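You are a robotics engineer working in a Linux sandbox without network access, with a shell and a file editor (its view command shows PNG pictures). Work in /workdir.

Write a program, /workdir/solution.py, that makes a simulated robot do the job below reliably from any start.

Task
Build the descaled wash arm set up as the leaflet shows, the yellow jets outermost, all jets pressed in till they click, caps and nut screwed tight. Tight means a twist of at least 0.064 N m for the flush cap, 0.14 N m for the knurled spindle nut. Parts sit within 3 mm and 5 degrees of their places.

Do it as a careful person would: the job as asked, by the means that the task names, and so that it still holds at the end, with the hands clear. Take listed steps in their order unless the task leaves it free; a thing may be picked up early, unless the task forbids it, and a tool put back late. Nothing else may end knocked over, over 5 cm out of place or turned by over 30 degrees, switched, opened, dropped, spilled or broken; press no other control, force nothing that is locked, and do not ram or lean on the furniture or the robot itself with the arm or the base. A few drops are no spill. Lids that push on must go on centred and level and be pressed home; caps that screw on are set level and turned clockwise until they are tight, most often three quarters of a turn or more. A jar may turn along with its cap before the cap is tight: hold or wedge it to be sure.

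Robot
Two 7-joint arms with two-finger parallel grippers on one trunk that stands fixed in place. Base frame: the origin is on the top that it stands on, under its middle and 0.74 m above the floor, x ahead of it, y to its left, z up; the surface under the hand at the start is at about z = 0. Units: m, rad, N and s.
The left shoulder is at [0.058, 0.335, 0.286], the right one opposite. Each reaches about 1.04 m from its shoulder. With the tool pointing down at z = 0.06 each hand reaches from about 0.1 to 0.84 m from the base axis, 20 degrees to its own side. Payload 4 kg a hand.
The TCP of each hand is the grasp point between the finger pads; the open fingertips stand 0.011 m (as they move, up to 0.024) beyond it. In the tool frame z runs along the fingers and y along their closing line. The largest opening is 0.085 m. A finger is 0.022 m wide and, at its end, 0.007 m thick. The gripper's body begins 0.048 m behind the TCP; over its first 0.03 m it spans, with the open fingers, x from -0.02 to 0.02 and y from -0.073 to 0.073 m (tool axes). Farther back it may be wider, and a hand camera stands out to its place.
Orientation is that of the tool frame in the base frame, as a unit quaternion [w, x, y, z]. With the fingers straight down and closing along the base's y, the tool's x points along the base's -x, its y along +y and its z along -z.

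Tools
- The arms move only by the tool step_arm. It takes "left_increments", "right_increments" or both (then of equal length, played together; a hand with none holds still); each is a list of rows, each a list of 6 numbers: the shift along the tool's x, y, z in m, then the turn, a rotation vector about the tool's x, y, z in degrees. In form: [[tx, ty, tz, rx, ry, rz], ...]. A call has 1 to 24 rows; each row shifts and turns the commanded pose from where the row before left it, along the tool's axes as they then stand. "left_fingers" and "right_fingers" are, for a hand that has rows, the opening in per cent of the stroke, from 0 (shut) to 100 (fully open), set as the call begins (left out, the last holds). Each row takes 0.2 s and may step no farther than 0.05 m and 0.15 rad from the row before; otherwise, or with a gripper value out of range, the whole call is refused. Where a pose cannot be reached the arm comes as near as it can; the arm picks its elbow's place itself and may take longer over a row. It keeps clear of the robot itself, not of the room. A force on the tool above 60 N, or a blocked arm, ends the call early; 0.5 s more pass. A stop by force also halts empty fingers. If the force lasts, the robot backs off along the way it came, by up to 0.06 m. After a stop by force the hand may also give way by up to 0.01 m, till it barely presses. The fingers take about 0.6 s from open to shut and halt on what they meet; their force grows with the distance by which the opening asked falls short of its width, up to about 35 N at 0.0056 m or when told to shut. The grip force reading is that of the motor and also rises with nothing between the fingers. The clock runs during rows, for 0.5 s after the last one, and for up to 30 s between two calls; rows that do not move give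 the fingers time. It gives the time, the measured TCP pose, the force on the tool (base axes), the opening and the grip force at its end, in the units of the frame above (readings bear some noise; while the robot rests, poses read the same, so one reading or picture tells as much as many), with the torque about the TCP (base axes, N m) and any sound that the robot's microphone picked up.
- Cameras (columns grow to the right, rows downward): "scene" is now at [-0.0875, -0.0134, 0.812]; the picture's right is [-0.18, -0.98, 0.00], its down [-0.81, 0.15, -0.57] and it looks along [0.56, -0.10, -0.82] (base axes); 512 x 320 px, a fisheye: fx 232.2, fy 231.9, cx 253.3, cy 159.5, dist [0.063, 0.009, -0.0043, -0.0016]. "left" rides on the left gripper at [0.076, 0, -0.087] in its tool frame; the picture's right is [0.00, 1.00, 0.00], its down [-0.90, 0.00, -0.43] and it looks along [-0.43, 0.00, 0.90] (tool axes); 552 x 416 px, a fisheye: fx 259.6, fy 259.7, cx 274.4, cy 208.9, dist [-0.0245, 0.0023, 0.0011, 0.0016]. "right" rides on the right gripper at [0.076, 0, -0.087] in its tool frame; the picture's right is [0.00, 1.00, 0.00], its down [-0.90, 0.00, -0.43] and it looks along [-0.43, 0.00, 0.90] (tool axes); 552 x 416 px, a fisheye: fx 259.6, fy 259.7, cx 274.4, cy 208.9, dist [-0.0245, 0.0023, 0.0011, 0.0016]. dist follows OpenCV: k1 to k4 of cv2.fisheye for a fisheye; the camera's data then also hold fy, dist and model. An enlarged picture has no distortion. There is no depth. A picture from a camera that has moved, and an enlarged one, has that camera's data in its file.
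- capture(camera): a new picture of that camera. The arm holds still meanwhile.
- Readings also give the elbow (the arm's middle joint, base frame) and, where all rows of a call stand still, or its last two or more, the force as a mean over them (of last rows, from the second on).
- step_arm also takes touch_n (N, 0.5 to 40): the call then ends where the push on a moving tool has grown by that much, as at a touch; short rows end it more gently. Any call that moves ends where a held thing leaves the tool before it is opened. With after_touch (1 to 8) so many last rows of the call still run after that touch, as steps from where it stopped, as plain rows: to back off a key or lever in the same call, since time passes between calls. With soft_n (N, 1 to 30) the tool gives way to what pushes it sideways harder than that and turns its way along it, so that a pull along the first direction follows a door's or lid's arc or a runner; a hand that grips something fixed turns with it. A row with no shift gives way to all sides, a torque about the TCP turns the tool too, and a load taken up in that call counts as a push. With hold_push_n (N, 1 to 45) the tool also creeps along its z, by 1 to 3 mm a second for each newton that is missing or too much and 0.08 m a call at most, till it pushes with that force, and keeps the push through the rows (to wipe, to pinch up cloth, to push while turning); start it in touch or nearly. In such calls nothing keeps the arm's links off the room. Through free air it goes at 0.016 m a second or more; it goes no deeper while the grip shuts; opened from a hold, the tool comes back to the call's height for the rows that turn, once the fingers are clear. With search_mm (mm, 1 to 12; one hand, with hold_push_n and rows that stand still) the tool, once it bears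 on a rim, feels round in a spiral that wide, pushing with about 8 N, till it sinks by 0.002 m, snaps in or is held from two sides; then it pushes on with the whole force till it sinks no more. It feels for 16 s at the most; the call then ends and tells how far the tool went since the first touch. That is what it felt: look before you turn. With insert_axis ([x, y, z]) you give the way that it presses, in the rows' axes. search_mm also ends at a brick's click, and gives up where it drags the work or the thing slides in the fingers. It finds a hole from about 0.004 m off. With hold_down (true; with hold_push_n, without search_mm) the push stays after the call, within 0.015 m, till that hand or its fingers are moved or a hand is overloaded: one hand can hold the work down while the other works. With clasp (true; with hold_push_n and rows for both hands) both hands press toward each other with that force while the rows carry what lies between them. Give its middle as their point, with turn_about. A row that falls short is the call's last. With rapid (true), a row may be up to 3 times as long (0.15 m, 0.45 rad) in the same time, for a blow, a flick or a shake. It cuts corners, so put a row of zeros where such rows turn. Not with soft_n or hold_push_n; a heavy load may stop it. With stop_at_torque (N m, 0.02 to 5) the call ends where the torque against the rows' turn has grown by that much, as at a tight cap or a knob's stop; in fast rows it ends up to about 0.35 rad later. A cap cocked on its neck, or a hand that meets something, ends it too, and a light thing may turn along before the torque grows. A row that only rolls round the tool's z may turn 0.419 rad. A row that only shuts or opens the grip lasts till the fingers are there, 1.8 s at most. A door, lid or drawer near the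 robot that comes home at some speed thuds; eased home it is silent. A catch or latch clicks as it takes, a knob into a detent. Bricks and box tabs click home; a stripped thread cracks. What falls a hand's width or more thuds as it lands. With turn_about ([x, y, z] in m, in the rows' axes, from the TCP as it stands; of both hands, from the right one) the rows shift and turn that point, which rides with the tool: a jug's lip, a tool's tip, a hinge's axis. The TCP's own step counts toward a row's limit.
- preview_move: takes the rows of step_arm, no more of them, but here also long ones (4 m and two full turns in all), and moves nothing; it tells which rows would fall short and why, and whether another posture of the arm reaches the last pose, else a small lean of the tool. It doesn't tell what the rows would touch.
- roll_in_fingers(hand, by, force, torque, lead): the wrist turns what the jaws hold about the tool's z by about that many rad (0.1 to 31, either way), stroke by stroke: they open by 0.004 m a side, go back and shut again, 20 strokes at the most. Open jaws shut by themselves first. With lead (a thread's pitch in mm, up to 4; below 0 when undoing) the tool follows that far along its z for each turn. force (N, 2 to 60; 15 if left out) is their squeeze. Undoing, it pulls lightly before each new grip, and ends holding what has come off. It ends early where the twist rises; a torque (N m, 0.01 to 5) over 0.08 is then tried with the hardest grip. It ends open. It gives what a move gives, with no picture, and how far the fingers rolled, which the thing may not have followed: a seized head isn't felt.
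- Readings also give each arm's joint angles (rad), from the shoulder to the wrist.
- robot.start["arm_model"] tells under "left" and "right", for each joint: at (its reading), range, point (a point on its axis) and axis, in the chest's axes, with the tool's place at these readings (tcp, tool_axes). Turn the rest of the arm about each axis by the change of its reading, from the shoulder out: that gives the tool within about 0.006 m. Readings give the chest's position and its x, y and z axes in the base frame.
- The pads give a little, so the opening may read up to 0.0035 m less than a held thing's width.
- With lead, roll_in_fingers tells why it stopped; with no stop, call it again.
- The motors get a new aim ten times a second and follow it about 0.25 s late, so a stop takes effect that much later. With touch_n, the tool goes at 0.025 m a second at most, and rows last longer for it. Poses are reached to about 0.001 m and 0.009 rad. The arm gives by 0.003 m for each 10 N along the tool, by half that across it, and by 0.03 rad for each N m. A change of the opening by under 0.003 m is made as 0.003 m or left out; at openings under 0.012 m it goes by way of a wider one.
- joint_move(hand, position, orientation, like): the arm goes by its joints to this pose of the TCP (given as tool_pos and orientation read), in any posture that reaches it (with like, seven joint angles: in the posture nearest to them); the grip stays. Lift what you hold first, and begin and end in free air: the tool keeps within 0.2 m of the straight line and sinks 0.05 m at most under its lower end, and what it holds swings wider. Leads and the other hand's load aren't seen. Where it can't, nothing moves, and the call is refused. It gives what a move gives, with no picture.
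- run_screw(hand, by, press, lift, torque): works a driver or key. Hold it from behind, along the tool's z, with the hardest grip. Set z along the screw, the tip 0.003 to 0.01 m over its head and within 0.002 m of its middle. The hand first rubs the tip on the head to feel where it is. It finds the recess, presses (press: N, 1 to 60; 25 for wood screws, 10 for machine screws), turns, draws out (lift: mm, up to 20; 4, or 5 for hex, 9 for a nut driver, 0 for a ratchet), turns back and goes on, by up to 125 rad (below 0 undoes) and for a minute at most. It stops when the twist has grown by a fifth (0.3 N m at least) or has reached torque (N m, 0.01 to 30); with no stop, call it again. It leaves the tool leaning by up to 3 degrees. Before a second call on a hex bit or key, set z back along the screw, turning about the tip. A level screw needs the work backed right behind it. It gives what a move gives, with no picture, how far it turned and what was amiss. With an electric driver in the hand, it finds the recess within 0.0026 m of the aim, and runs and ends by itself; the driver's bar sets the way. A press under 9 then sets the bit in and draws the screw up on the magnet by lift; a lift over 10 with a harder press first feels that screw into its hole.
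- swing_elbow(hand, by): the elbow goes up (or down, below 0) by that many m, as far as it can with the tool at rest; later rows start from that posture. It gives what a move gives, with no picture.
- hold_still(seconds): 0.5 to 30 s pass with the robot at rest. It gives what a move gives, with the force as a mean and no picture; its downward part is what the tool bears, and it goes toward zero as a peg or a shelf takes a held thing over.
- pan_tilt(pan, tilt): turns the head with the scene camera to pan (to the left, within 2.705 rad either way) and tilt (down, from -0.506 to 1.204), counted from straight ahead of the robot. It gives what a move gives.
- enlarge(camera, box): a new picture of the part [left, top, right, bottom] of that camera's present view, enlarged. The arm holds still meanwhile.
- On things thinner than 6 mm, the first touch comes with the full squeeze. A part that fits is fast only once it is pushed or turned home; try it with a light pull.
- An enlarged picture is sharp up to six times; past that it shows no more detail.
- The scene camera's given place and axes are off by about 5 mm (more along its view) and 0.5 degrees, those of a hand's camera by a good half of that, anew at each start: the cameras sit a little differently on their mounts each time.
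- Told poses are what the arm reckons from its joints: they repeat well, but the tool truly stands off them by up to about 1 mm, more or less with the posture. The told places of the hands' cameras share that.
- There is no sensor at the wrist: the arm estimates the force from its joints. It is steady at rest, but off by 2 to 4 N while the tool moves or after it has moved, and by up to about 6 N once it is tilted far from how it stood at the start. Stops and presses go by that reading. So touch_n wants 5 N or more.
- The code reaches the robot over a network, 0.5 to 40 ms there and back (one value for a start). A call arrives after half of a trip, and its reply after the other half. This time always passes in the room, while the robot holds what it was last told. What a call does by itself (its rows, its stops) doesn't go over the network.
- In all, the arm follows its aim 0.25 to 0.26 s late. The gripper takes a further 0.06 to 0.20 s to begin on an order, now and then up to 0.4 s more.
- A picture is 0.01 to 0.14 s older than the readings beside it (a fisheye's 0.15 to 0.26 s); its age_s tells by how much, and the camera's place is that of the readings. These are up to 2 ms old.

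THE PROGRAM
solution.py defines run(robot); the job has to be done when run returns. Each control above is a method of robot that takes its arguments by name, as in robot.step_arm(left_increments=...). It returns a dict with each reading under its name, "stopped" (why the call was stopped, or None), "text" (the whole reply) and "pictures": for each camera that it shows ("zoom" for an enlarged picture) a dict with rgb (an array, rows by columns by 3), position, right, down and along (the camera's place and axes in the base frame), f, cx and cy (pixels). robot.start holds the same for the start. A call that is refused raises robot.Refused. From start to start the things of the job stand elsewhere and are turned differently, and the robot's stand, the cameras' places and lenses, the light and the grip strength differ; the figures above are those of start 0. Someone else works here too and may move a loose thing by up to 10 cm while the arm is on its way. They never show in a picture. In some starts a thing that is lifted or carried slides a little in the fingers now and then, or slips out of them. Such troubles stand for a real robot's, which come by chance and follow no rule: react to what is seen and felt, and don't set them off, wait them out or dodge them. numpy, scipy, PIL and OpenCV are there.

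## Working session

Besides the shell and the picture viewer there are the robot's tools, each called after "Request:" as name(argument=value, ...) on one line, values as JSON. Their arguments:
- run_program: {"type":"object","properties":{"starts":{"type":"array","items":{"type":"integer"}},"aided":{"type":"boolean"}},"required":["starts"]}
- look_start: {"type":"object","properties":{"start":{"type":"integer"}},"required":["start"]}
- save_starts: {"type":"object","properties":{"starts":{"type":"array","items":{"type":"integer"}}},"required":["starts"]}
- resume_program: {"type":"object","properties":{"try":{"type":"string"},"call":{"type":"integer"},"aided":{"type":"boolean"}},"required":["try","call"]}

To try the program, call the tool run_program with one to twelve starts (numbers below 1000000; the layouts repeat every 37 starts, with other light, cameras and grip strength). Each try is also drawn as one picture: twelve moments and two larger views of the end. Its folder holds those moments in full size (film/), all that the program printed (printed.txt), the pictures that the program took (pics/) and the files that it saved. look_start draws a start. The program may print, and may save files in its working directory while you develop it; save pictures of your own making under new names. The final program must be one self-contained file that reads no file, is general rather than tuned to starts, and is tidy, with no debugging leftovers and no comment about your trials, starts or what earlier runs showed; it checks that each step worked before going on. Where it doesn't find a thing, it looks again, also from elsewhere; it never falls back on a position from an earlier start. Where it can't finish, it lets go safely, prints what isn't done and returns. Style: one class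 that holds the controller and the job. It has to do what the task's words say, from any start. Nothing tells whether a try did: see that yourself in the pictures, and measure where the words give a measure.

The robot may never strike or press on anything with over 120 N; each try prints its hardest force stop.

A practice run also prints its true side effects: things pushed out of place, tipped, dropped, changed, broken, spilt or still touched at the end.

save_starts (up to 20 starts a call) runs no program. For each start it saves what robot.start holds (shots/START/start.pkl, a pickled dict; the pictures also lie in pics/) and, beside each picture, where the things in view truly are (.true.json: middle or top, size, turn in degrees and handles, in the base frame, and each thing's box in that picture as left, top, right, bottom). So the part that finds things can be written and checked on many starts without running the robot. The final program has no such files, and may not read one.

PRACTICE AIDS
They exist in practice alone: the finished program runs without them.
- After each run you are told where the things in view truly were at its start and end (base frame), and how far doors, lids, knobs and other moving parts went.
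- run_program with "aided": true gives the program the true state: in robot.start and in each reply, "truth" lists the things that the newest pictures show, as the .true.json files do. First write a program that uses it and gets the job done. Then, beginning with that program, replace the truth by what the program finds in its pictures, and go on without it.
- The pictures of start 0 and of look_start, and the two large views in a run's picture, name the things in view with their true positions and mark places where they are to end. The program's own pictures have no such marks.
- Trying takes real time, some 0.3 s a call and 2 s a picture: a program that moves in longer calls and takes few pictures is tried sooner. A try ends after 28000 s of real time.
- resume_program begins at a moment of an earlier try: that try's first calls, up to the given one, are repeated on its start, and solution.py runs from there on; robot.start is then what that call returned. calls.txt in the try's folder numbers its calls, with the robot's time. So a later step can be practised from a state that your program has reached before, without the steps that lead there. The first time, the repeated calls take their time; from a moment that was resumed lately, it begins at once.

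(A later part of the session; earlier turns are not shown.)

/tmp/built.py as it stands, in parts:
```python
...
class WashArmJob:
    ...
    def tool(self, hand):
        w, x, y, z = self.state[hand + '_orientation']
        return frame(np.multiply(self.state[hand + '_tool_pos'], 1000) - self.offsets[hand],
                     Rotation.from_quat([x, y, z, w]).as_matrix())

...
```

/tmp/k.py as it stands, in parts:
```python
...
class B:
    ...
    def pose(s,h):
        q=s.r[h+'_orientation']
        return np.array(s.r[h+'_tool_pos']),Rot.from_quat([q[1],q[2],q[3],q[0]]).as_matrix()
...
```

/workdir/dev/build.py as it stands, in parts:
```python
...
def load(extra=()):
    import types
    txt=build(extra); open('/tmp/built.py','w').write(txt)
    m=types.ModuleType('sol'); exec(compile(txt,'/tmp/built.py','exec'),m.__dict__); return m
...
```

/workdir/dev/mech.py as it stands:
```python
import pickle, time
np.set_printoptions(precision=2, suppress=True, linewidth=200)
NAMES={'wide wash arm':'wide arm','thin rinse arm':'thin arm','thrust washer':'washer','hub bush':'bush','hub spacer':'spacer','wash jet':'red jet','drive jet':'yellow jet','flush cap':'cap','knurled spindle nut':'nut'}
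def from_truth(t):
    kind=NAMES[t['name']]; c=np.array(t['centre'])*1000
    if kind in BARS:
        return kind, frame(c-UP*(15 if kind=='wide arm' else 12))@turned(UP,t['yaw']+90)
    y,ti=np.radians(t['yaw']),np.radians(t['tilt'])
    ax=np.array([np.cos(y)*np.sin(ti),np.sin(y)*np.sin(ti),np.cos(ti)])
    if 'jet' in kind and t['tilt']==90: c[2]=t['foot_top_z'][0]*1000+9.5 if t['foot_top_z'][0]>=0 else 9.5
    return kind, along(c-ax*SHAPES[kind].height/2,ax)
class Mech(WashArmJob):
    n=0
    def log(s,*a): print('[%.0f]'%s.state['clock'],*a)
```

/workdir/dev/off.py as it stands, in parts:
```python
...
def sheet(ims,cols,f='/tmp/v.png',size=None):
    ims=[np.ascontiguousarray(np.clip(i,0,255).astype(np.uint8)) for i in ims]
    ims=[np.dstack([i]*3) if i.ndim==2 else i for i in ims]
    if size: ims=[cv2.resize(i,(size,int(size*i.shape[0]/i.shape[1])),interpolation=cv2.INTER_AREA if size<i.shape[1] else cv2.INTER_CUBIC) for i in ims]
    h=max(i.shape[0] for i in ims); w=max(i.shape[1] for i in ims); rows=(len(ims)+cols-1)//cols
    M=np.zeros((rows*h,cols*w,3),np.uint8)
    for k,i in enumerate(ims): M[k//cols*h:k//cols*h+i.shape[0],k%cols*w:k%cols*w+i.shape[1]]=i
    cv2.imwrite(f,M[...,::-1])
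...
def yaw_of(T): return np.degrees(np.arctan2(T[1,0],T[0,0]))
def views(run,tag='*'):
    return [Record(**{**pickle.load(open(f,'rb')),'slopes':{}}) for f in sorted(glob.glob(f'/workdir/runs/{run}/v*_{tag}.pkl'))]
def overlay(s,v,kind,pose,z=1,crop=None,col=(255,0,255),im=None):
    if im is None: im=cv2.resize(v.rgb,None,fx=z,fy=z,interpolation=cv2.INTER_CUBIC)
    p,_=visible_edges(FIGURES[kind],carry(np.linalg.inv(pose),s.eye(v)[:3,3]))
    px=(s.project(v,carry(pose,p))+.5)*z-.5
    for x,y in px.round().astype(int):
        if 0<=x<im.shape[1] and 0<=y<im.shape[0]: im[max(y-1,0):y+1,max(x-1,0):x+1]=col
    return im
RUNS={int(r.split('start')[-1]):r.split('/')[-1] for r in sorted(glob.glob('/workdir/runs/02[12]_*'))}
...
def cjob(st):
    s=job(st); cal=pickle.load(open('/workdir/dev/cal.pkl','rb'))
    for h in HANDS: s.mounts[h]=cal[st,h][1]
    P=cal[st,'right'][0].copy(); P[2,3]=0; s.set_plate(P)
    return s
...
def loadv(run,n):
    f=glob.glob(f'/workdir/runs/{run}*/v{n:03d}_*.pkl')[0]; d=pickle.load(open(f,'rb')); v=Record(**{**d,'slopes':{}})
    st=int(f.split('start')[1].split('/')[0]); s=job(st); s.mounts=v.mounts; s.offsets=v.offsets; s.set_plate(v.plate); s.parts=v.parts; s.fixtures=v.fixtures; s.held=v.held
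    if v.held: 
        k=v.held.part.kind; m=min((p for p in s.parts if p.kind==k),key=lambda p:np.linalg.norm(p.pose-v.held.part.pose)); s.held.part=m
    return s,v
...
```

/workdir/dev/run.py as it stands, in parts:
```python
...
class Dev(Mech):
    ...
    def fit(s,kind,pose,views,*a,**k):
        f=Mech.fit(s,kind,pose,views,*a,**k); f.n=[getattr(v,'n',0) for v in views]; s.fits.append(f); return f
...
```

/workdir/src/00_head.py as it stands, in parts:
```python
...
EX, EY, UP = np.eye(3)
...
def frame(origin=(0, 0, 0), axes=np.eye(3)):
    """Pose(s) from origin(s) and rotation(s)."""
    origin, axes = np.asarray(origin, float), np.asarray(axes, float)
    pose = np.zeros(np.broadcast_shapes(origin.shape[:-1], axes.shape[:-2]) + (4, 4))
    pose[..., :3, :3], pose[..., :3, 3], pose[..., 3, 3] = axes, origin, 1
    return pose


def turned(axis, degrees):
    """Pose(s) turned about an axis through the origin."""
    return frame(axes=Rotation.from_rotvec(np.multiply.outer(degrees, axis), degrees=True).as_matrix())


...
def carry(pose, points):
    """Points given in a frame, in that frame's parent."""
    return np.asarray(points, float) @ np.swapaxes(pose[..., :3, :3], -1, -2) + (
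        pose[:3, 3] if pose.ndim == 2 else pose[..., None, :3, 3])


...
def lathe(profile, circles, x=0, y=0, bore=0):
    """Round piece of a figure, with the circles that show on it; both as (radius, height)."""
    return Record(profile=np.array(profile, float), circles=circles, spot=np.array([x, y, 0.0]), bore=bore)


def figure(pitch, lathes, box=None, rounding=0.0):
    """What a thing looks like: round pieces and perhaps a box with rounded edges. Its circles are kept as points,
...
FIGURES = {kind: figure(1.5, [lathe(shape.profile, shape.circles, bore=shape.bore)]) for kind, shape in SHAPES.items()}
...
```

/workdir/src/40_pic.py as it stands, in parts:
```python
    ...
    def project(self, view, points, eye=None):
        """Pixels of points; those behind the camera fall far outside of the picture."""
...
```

```bash
cd /workdir; head -120 runs/025_start0/printed.txt | cut -c1-200
```

```text
[200 426] === STEP washer (0.0 -0.0 30.0|0.00 0.00 1.00 y0.00) cpu 0
[200 426] take washer left (35, 0) open 47.8 cost 2.5 (-87.7 420.4 -0.5|-0.00 -0.02 1.00 y8.06)
[214 452]    hover fit 0.94 [57] [-0.42  0.3   0.04] gap 30.7
[220 459]    grip sup 0.83 v[58] 1 moved [-0.04  1.17  0.38] [0.04 1.25 0.03] (-17.2 -10.8 175.7|-0.02 -0.01 1.00 y29.92) TRUE (-17.1 -10.2 177.0|0.01 -0.01 1.00 y-45.05)
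[223 461]    base 0.63 (-0.4 0.5 -0.0|0.00 0.00 1.00 y-0.04) spin (-0.4 0.5 30.0|0.00 0.00 1.00 y29.90)
[224 463]    lower to 156.0 left -0.4 (-0.9 0.6 155.6|0.00 -0.01 1.00 y29.91) F [ 2.4 -0.2 -1.2] 
[228 467]    lower to 145.0 left 0.9 (-0.4 0.5 145.9|0.00 -0.01 1.00 y29.80) F [ 1.1 -0.5  0.1] 
[229 468]    lower to 141.0 left -0.5 (-0.7 0.1 140.5|0.00 -0.00 1.00 y29.74) F [1.9 0.1 0.1] 
[230 470]    lower to 131.0 left -0.2 (-0.5 0.6 130.8|0.00 -0.01 1.00 y29.80) F [ 2.7  0.  -0.1] 
[231 474]    lower to 37.0 left 0.0 (-0.1 0.3 37.0|0.00 -0.01 1.00 y29.87) F [ 5.2 -2.   0.6] 
[232 476]    lower to 32.0 left -0.1 (-0.3 0.3 31.9|0.00 -0.01 1.00 y29.87) F [ 5.3 -1.3  0.3] 
[233 477]    lower to 29.0 left 0.5 (-0.3 0.4 29.5|0.00 -0.01 1.00 y29.87) F [ 5.2 -0.7  1.4] 
[247 504] measure washer True sup 0.88 v[59, 60] (-0.5 0.5 30.0|-0.02 -0.03 1.00 y29.84) TRUE (-0.0 0.7 30.0|0.00 0.00 1.00 y-0.05)
[247 504] === STEP wide arm (0.0 -0.0 38.0|0.00 0.00 1.00 y0.00) cpu 3
[247 504] ASIDE red jet (5.4 -128.6 19.3|-0.43 0.90 0.01 y-61.86)
[247 504] take red jet left (75, 1) open 35.0 cost 0.9 (5.4 -128.6 19.3|-0.43 0.90 0.01 y-61.86)
[260 525]    hover fit 0.72 [61] [-0.61  0.22  0.05] gap 18.8
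[266 533]    grip sup 0.67 v[62] 1 moved [-1.28 -0.71  0.07] [ 0.01  0.47 -0.04] (-169.8 -146.3 33.8|0.87 0.50 -0.01 y40.57) TRUE (-165.6 -150.8 34.2|0.57 0.82 -0.02 y54.95)
[270 537]    lower to 14.5 left -0.5 (-170.3 -146.0 14.0|0.87 0.50 -0.01 y-15.01) F [-0.2  0.9  1.9] 
[271 539]    lower to 8.5 left 1.0 (-170.8 -146.0 9.4|0.87 0.50 -0.00 y-6.37) F [0.5 0.1 2.4] 
[280 554] measure red jet True sup 0.67 v[63, 64] (-172.9 -142.7 9.3|0.87 0.49 0.00 y52.15) TRUE (-154.7 -147.4 9.5|-0.50 0.87 0.00 y-60.05)
[280 554] aside done True
[280 554] ASIDE red jet (3.3 -41.8 19.5|-0.92 0.40 0.00 y-67.89)
[280 554] take red jet left ('ends', -30, 180) open 42.0 cost 2.0 (3.3 -41.8 19.5|-0.92 0.40 0.00 y-67.89)
[293 576]    hover fit 0.68 [65] [-0.72  0.12 -0.01] gap 26.1
[299 583]    grip sup 0.66 v[66] 1 moved [-0.34  0.59  0.33] [-0.16  0.01  0.07] (-175.4 -49.1 34.5|-0.50 -0.86 -0.00 y70.56) TRUE (-187.8 -49.0 34.5|0.51 -0.86 0.00 y-59.05)
[303 587]    lower to 14.5 left 0.2 (-173.0 -48.6 14.8|-0.50 -0.87 0.00 y-19.19) F [-0.5  1.2  0.8] 
[304 589]    lower to 8.5 left 0.7 (-172.8 -48.7 9.1|-0.50 -0.87 0.00 y-15.56) F [0.  1.1 4.1] 
[315 606] measure red jet True sup 0.76 v[67, 68] (-169.1 -51.4 8.6|-0.50 -0.87 -0.00 y-41.64) TRUE (-186.3 -55.6 9.5|0.87 -0.50 0.00 y-30.05)
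[315 606] aside done True
[315 606] ASIDE red jet (-6.7 -172.1 19.8|0.07 -1.00 0.01 y-86.29)
[315 606] take red jet left (75, 1) open 35.0 cost 0.4 (-6.7 -172.1 19.8|0.07 -1.00 0.01 y-86.29)
[327 625]    hover fit 0.72 [69] [-0.35  0.37 -0.04] gap 18.8
[334 634]    grip sup 0.68 v[70] 1 moved [ 0.5  -0.51  0.82] [-0.02  0.28  0.06] (226.5 480.0 34.1|1.00 -0.01 0.00 y-67.17) TRUE (236.1 492.1 34.5|0.26 -0.97 0.00 y-75.05)
[338 637]    lower to 14.5 left 0.6 (226.5 480.8 15.1|1.00 -0.00 0.00 y-76.94) F [ 0.   0.9 -0.3] 
[339 639]    lower to 8.5 left 0.7 (227.1 480.6 9.2|1.00 -0.00 0.00 y-76.94) F [0.  0.7 1.1] 
[348 654] measure red jet True sup 0.73 v[71, 72] (227.5 476.3 8.7|1.00 0.00 0.00 y-0.44) TRUE (240.4 489.5 9.5|-0.00 -1.00 0.00 y89.95)
[348 654] aside done True
[348 654] take wide arm left (0, 0) open 52.0 cost 0.0 (112.2 -9.8 13.8|0.02 -0.00 1.00 y-3.07)
[357 670]    hover fit 0.50 [73] [-0.02  0.01  0.07] gap 36.0
[363 676]    grip sup 0.55 v[74] 19 moved [0.13 0.38 0.5 ] [-0.02 -0.42  0.11] (1.0 -19.3 174.8|0.00 0.01 1.00 y-0.16) TRUE (0.9 -18.3 175.0|0.00 0.00 1.00 y-0.05)
[366 679]    base 0.00 (0.0 -0.0 0.0|0.00 0.00 1.00 y0.00) spin (0.0 -0.0 38.0|0.00 0.00 1.00 y0.00)
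[367 681]    lower to 156.0 left -1.0 (0.7 0.1 155.0|0.01 -0.01 1.00 y-0.32) F [ 2.  -0.3 -4.8] 
[371 685]    lower to 145.0 left -0.3 (-0.1 0.4 144.6|-0.00 0.00 1.00 y-0.33) F [ 0.2  0.3 -4. ] 
[372 686]    lower to 141.0 left -0.3 (-0.0 0.2 140.7|-0.00 0.00 1.00 y-0.33) F [ 0.5  0.2 -4. ] 
[373 688]    lower to 131.0 left 0.5 (0.1 -0.3 131.5|-0.00 0.00 1.00 y-0.33) F [ 0.6  0.3 -3.8] 
[374 692]    lower to 62.0 left -1.3 (0.1 1.0 60.7|-0.00 0.00 1.00 y-0.33) F [ 1.8 -0.1 -2.8] 
[378 697]    lower to 49.0 left -0.3 (0.1 0.2 48.8|0.00 -0.00 1.00 y-0.33) F [ 1.4  0.6 -4.3] 
[379 697]    lower to 45.0 left -0.4 (0.2 0.8 44.6|0.00 -0.00 1.00 y-0.16) F [ 1.9  0.3 -3.6] 
[380 699]    lower to 40.0 left 0.2 (0.1 0.4 40.2|0.00 -0.00 1.00 y-0.33) F [ 1.7  0.4 -3.6] 
[381 700]    lower to 37.0 left 0.8 (0.5 0.2 37.7|0.00 0.00 1.00 y-0.33) F [ 1.6  0.9 -2.1] 
[394 724] measure wide arm True sup 0.46 v[75, 76, 77] (-0.3 0.1 37.3|0.02 0.00 1.00 y-0.07) TRUE (-0.0 0.7 38.0|0.00 0.00 1.00 y-0.05)
[394 724] === STEP bush (0.0 -0.0 43.0|0.00 0.00 1.00 y0.00) cpu 14
[394 724] take bush left (35, 0) open 45.9 cost 2.0 (-22.0 314.2 7.9|0.00 -0.00 1.00 y-88.84)
[411 756]    hover fit 0.85 [78] [0.21 0.41 0.03] gap 30.0
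[417 762]    grip sup 0.80 v[79] 1 moved [0.65 1.17 0.24] [-0.02 -1.61 -0.01] (-16.4 -11.4 176.0|0.02 0.02 1.00 y29.92) TRUE (-16.3 -11.2 176.5|0.02 -0.00 1.00 y-4.05)
[420 764]    base 0.76 (0.1 0.1 -0.1|0.00 0.00 1.00 y-0.05) spin (0.1 0.1 42.9|0.00 0.00 1.00 y29.90)
[421 766]    lower to 156.0 left 0.4 (0.2 0.5 156.4|-0.00 0.00 1.00 y29.95) F [ 1.8  0.2 -0.4] 
[425 771]    lower to 145.0 left -0.0 (-0.8 0.2 145.0|0.00 -0.00 1.00 y29.98) F [ 1.6 -0.3 -1.2] 
[426 771]    lower to 141.0 left -0.7 (-0.3 0.5 140.4|-0.01 -0.00 1.00 y30.07) F [ 2.1 -0.3 -0.8] 
[427 774]    lower to 131.0 left 0.6 (0.0 -0.2 131.6|-0.01 0.00 1.00 y30.02) F [ 1.5 -1.3 -0.2] 
[428 777]    lower to 69.0 left -0.2 (-0.1 0.3 68.8|-0.01 0.00 1.00 y30.02) F [ 2.  -0.9 -1.2] 
[429 778]    lower to 62.0 left 0.8 (-0.3 0.0 62.8|-0.01 0.00 1.00 y30.02) F [ 1.6 -1.9 -0.7] 
[430 780]    lower to 42.0 left 17.0 (-0.1 -0.1 59.0|-0.01 0.00 1.00 y30.02) F [ 0.5 -2.6  0.1] stop
[464 813] pressed False 96.6:-0 96.2:-1 94.1:-0 92.6:-0 90.6:0 89.1:-0 88.0:2 88.0:5 87.6:9 86.9:11 86.1:14 85.2:16 84.3:18 83.5:21 82.0:22 80.2:22 78.0:22 76.7:22 74.7:22 73.2:23 73.0:26 72.7:31 72.7
trying again: no camera gets a view
[464 813] === STEP bush (0.0 -0.0 43.0|0.00 0.00 1.00 y0.00) cpu 22
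[464 813] take bush left (35, 0) open 45.9 cost 2.0 (0.0 -0.0 43.0|0.00 0.00 1.00 y0.00)
trying again: the left arm finds no way
[464 813] === STEP bush (0.0 -0.0 43.0|0.00 0.00 1.00 y0.00) cpu 23
[464 813] take bush left (35, 0) open 45.9 cost 2.0 (0.0 -0.0 43.0|0.00 0.00 1.00 y0.00)
trying again: the left arm finds no way
[464 813] === STEP bush (0.0 -0.0 43.0|0.00 0.00 1.00 y0.00) cpu 24
[464 813] take bush left (35, 0) open 45.9 cost 2.0 (0.0 -0.0 43.0|0.00 0.00 1.00 y0.00)
trying again: the left arm finds no way
[464 813] === STEP bush (0.0 -0.0 43.0|0.00 0.00 1.00 y0.00) cpu 25
[464 813] take bush left (35, 0) open 45.9 cost 2.0 (0.0 -0.0 43.0|0.00 0.00 1.00 y0.00)
trying again: the left arm finds no way
[464 813] === STEP bush (0.0 -0.0 43.0|0.00 0.00 1.00 y0.00) cpu 26
[464 813] take bush left (35, 0) open 45.9 cost 2.0 (0.0 -0.0 43.0|0.00 0.00 1.00 y0.00)
Traceback (most recent call last):
  File "solution.py", line 1803, in run
    try: s.build(); s.log('DONE')
         ~~~~~~~^^
  File "solution.py", line 1698, in build
    self.install(kind, self.goal(y, z))
    ~~~~~~~~~~~~^^^^^^^^^^^^^^^^^^^^^^^
  File "solution.py", line 1792, in install
    return Mech.install(s,kind,goal)
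           ~~~~~~~~~~~~^^^^^^^^^^^^^
  File "solution.py", line 1653, in install
    way = self.fetch(kind, goal)
  File "solution.py", line 1634, in fetch
    self.take(part, ways[0])
    ~~~~~~~~~^^^^^^^^^^^^^^^
  File "solution.py", line 1767, in take
    try: Mech.take(s,part,way)
         ~~~~~~~~~^^^^^^^^^^^^
  File "solution.py", line 1368, in take
    self.travel(hand, way.posture)
    ~~~~~~~~~~~^^^^^^^^^^^^^^^^^^^
  File "solution.py", line 576, in travel
    raise Trouble(f'the {hand} arm finds no way')
<run_path>.Trouble: the left arm finds no way
[464 813] FAILED
```

```bash
cd /workdir; grep -h "hub bush" runs/0[01]*/printed.txt | grep -v "0.014\|0.022" | cut -c1-250 | tail -8; cat > /tmp/a.py <<'E'
from off import *
ims=[]
for n in (74,75,76,77,73,79):
    s,v=loadv('025',n); im=v.rgb.copy()
    if v.held:
        im=overlay(s,v,v.held.part.kind,v.tool@np.linalg.inv(v.held.grip),im=im); im=overlay(s,v,'plate',s.plate,im=im,col=(0,255,0))
    elif n!=73: im=overlay(s,v,'wide arm',s.plate@frame((-0.3,0.1,37.3))@turned(EY,1),im=im)
    else: im=overlay(s,v,'wide arm',[p for p in s.parts if p.kind=='wide arm'][0].pose,im=im)
    im[v.free==0]=im[v.free==0]*0.7+(0,0,60)
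    ims.append(im)
sheet(ims,3)
E
./pp /tmp/a.py
```

```text
[90] held truth {'name': 'hub bush', 'centre': [0.406, 0.424, 0.083], 'size': [0.03, 0.03, 0.027], 'yaw': 34.0, 'tilt': 0, 'foot_top_z': [0.07, 0.097]} expected [405.7  423.87  70.22] [0.01 0.   1.  ] true [406.  424.   69.5]
[105] placed truth {'name': 'hub bush', 'centre': [0.26, -0.019, 0.074], 'size': [0.03, 0.03, 0.027], 'yaw': 79.0, 'tilt': 0, 'foot_top_z': [0.06, 0.087]} want [259.6 -19.8  43. ]
```

View /tmp/v.png

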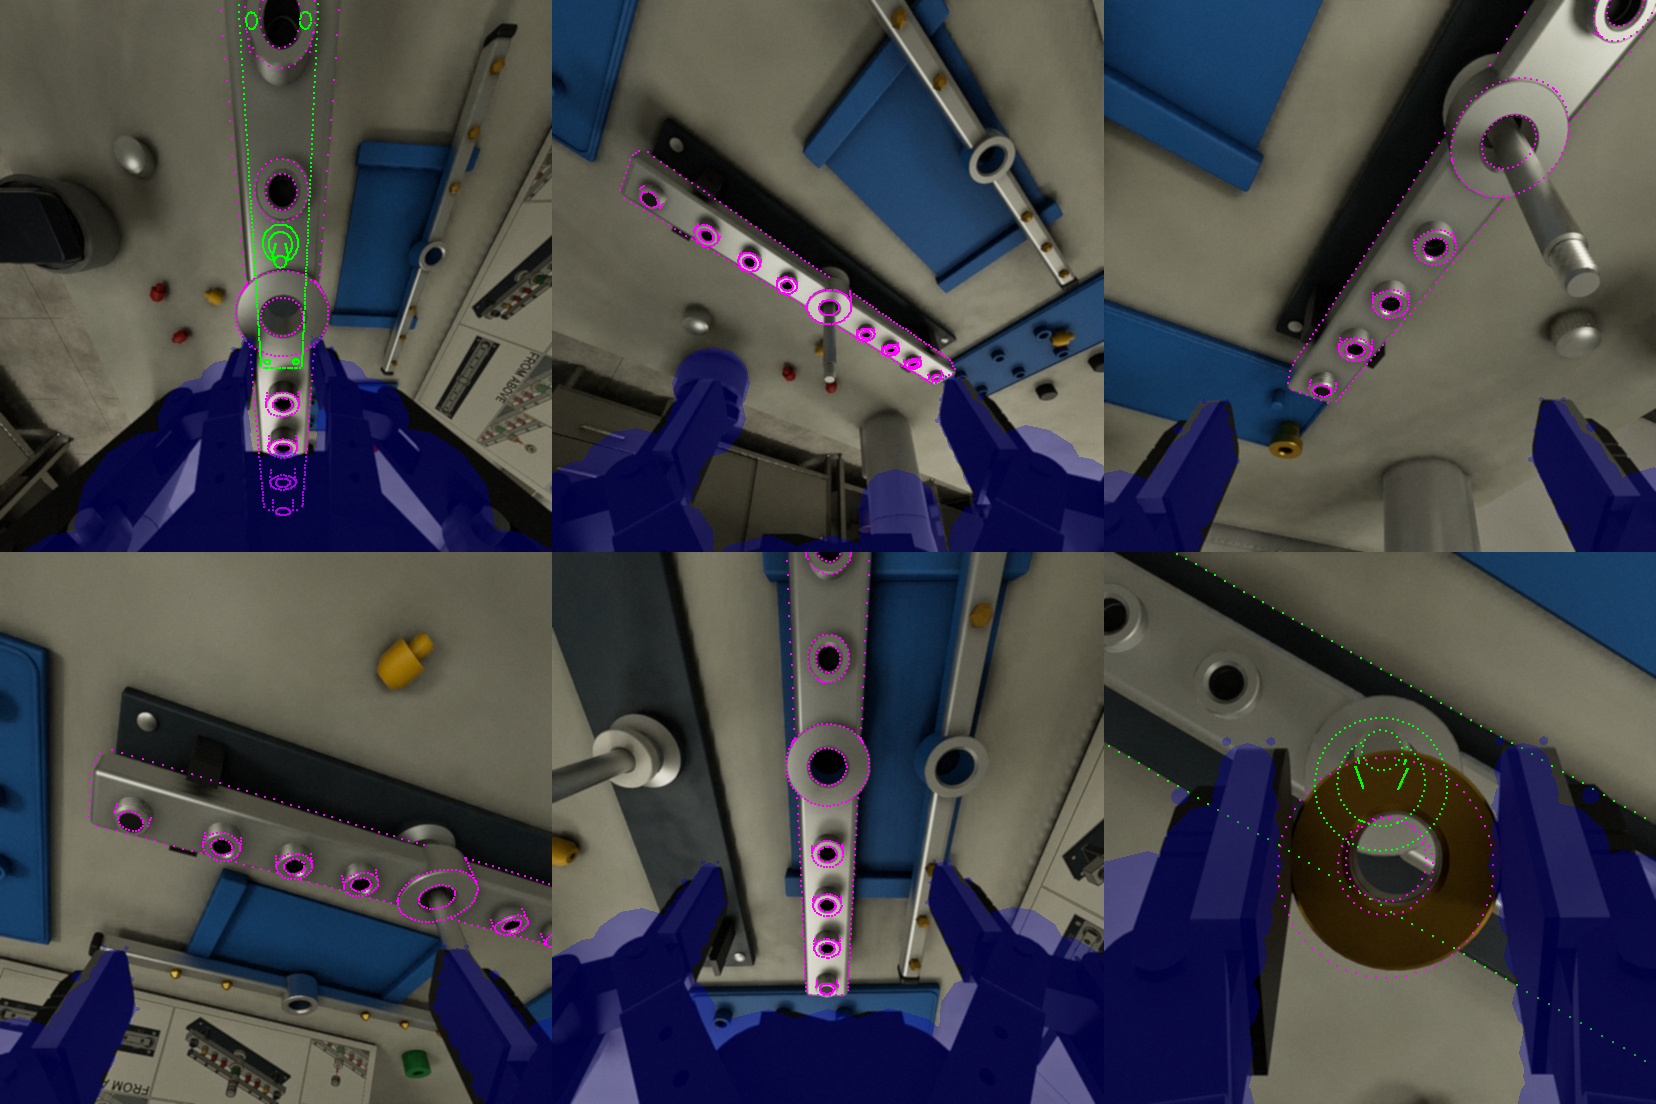

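```bash
cd /workdir; cat > /tmp/a.py <<'E'
from off import *
ims=[]
s,v=loadv('025',74); f=s.fit('wide arm',v.tool@np.linalg.inv(v.held.grip),[v],(2,1,2,1,3,1))
ims.append(overlay(s,v,'wide arm',f.pose,z=3)[500:1100,550:1150])
s,v=loadv('025',77); f=s.fit('wide arm',s.plate@frame((-0.3,0.1,37.3)),[v],(1,1,1,1,1,1))
ims.append(overlay(s,v,'wide arm',f.pose,z=3)[500:1100,250:850])
s,v=loadv('025',76); f=s.fit('wide arm',s.plate@frame((-0.3,0.1,37.3)),[v],(1,1,1,1,1,1))
ims.append(overlay(s,v,'wide arm',f.pose,z=3)[200:800,900:1500])
for n in (22,23,24):
    s,v=loadv('023',n); f=s.fit('thin arm',s.plate@frame((183.2,-13.8,14.3))@turned(UP,-3.1),[v],(1,1,1,1,1,1)); print(f.support)
    c=(s.project(v,carry(f.pose,(0,{22:0,23:-120,24:50}[n],15)))*3).astype(int).clip(300,1350)
    ims.append(overlay(s,v,'thin arm',f.pose,z=3)[c[1]-300:c[1]+300,c[0]-300:c[0]+300])
sheet(ims,3)
E
./pp /tmp/a.py
```

```text
0.5793587985839939
0.5250610156929288
0.46521947976481975
```

View /tmp/v.png

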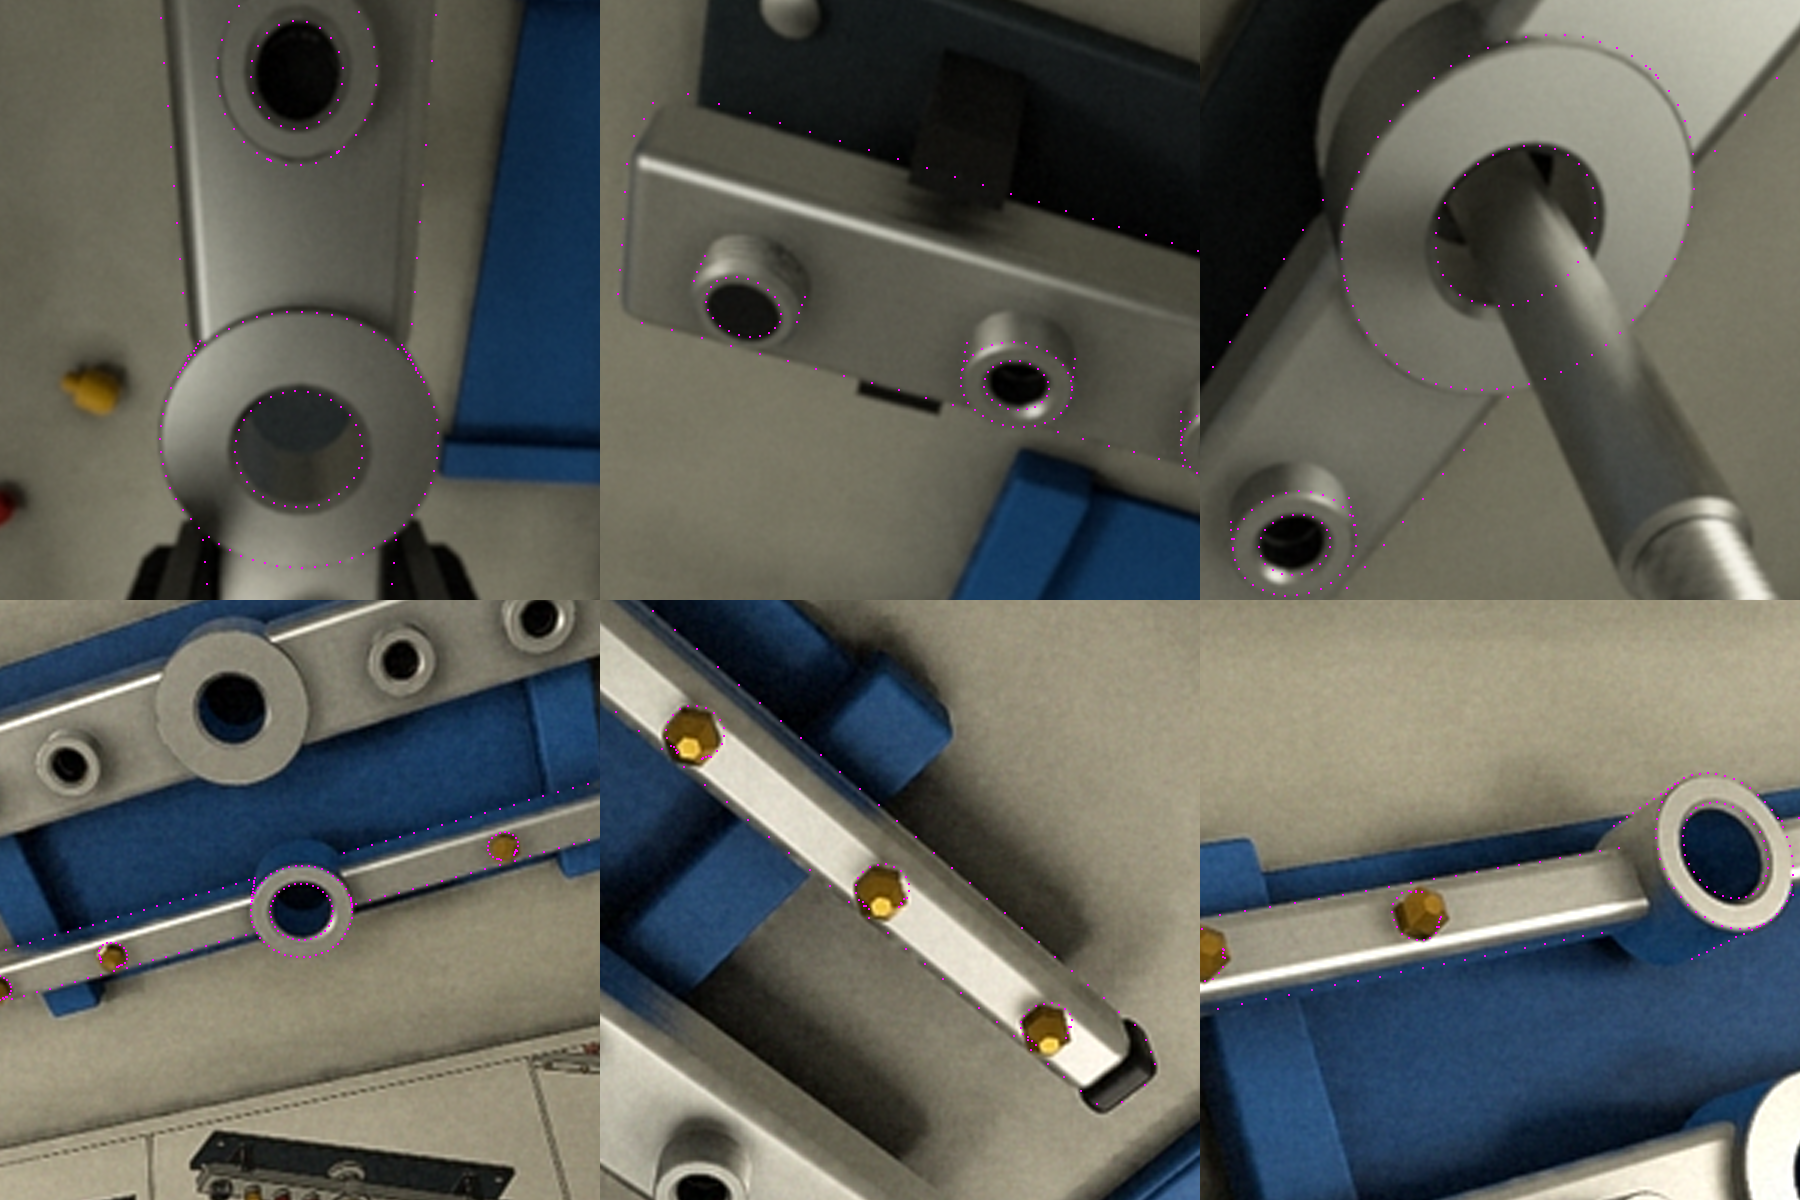

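```bash
cd /workdir; cat > /tmp/b.py <<'E'
from off import *
kind=['wide arm','thin arm'][int(sys.argv[1])]
items=[]
for st in (3,5,7,9,14,20,21,24):
    s=cjob(st); m=[v for v in views(RUNS[st],'part') if v.kind==kind]; cal=pickle.load(open('/workdir/dev/cal.pkl','rb'))
    p=m[0].pose.copy(); p[2,3]=14+cal[st,m[0].camera][0][2,3]; items.append([s,m,p])
for run,ns,q in ((('025',(75,76,77),frame((-0.3,0.1,38))),('023',(19,20,21),frame((112.2,-9.8,14))@turned(UP,-3.07))) if kind=='wide arm' else (('023',(22,23,24),frame((183.2,-13.8,14))@turned(UP,-3.1)),)):
    vs=[loadv(run,n) for n in ns]; items.append([vs[0][0],[v for _,v in vs],vs[0][0].plate@q])
if kind=='wide arm':
    P=dict(hr=23,hz=23,br=11.5,pr=9.5,pz=30,qr=5.3,qz=29,er=6,ez=29,w=18,b=3,t=21,ro=3,L=200)
    def make(hr,hz,br,pr,pz,qr,qz,er,ez,w,b,t,ro,L): return figure(2.5,[lathe([(hr,0),(hr,hz)],[(hr,hz),(br,hz)])]+[lathe([(pr,20),(pr,pz)],[(pr,pz),(qr,qz)],y=sd*y,bore=7) for sd in(-1,1) for y in(52,92,132)]+[lathe([(8.5,20),(8.5,ez)],[(er,ez)],y=sd*178) for sd in(-1,1)],((-w,w),(-L,L),(b,t)),ro)
else:
    P=dict(hr=17,hz=24,br=10.8,nr=4.8,nz=18,w=7,b=3,t=17,ro=2,L=187,y1=70,y2=115,y3=160)
    def make(hr,hz,br,nr,nz,w,b,t,ro,L,y1,y2,y3): return figure(2.5,[lathe([(hr,0),(hr,hz)],[(hr,hz),(br,hz)])]+[lathe([(nr,nz-1),(2,nz+5)],[(nr,nz)],y=sd*y) for sd in(-1,1) for y in(y1,y2,y3)],((-w,w),(-L,L),(b,t)),ro)
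def score(P,update=False):
    FIGURES[kind]=make(**P); o=[]
    for it in items:
        s,m,p=it; f=s.fit(kind,p,m,(1.5,1.5,0.15,0.1,0.1,0.5),2.5 if update else 0.6); o.append(f.support)
        if update: it[2]=f.pose.copy(); it[2][2,3]=p[2,3]; it[2][:3,:3]=turned(UP,yaw_of(f.pose))[:3,:3]
    return np.mean(o)
print(score(P,True))
t0=time.time()
for step in (1,1,0.5,0.5,0.25):
    score(P,True); best=score(P)
    for k in P:
        for d in (step,-step):
            while True:
                Q={**P,k:P[k]+d}; c=score(Q)
                if c>best+1e-4: best,P=c,Q
                else: break
    print('%.3f'%best,P,int(time.time()-t0),flush=True)
E
(./pp /tmp/b.py 0 > /tmp/o0 2>&1 & ./pp /tmp/b.py 1 > /tmp/o1 2>&1; wait); cat /tmp/o0 /tmp/o1
```

```text
0.5033067022407588
0.549 {'hr': 23, 'hz': 24, 'br': 10.5, 'pr': 9.5, 'pz': 30, 'qr': 5.3, 'qz': 29, 'er': 5, 'ez': 29, 'w': 18, 'b': 2, 't': 20, 'ro': 3, 'L': 199} 24
0.554 {'hr': 23, 'hz': 23, 'br': 10.5, 'pr': 9.5, 'pz': 30, 'qr': 5.3, 'qz': 29, 'er': 5, 'ez': 29, 'w': 18, 'b': 1, 't': 20, 'ro': 3, 'L': 199} 45
0.572 {'hr': 22.5, 'hz': 23, 'br': 10.5, 'pr': 9.5, 'pz': 29.5, 'qr': 5.3, 'qz': 29, 'er': 5.5, 'ez': 29, 'w': 18, 'b': 1, 't': 19.5, 'ro': 3, 'L': 199.5} 67
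0.572 {'hr': 22.5, 'hz': 23, 'br': 10.5, 'pr': 9.5, 'pz': 29.5, 'qr': 5.3, 'qz': 29, 'er': 5.5, 'ez': 29, 'w': 18, 'b': 1, 't': 19.5, 'ro': 3, 'L': 199.5} 85
0.581 {'hr': 22.75, 'hz': 23, 'br': 10.5, 'pr': 9.25, 'pz': 29.25, 'qr': 5.3, 'qz': 28.75, 'er': 5.5, 'ez': 29, 'w': 18, 'b': 1, 't': 19.5, 'ro': 3.25, 'L': 199.5} 106
0.5332489335048957
0.570 {'hr': 17, 'hz': 24, 'br': 10.8, 'nr': 4.8, 'nz': 19, 'w': 8, 'b': 3, 't': 14, 'ro': 2, 'L': 187, 'y1': 70, 'y2': 115, 'y3': 160} 11
0.571 {'hr': 17, 'hz': 24, 'br': 10.8, 'nr': 4.8, 'nz': 19, 'w': 8, 'b': 3, 't': 14, 'ro': 2, 'L': 187, 'y1': 70, 'y2': 115, 'y3': 160} 21
0.571 {'hr': 17, 'hz': 24, 'br': 10.8, 'nr': 4.8, 'nz': 19, 'w': 8, 'b': 2.5, 't': 13.5, 'ro': 2, 'L': 187, 'y1': 70, 'y2': 115, 'y3': 160} 32
0.575 {'hr': 17, 'hz': 23.5, 'br': 10.8, 'nr': 4.8, 'nz': 18.5, 'w': 8, 'b': 2.0, 't': 13.5, 'ro': 2, 'L': 187.5, 'y1': 70, 'y2': 115, 'y3': 160} 42
0.590 {'hr': 16.75, 'hz': 23.5, 'br': 10.8, 'nr': 4.55, 'nz': 18.75, 'w': 8, 'b': 2.25, 't': 13.5, 'ro': 2, 'L': 187.5, 'y1': 70, 'y2': 115, 'y3': 160.25} 54
```

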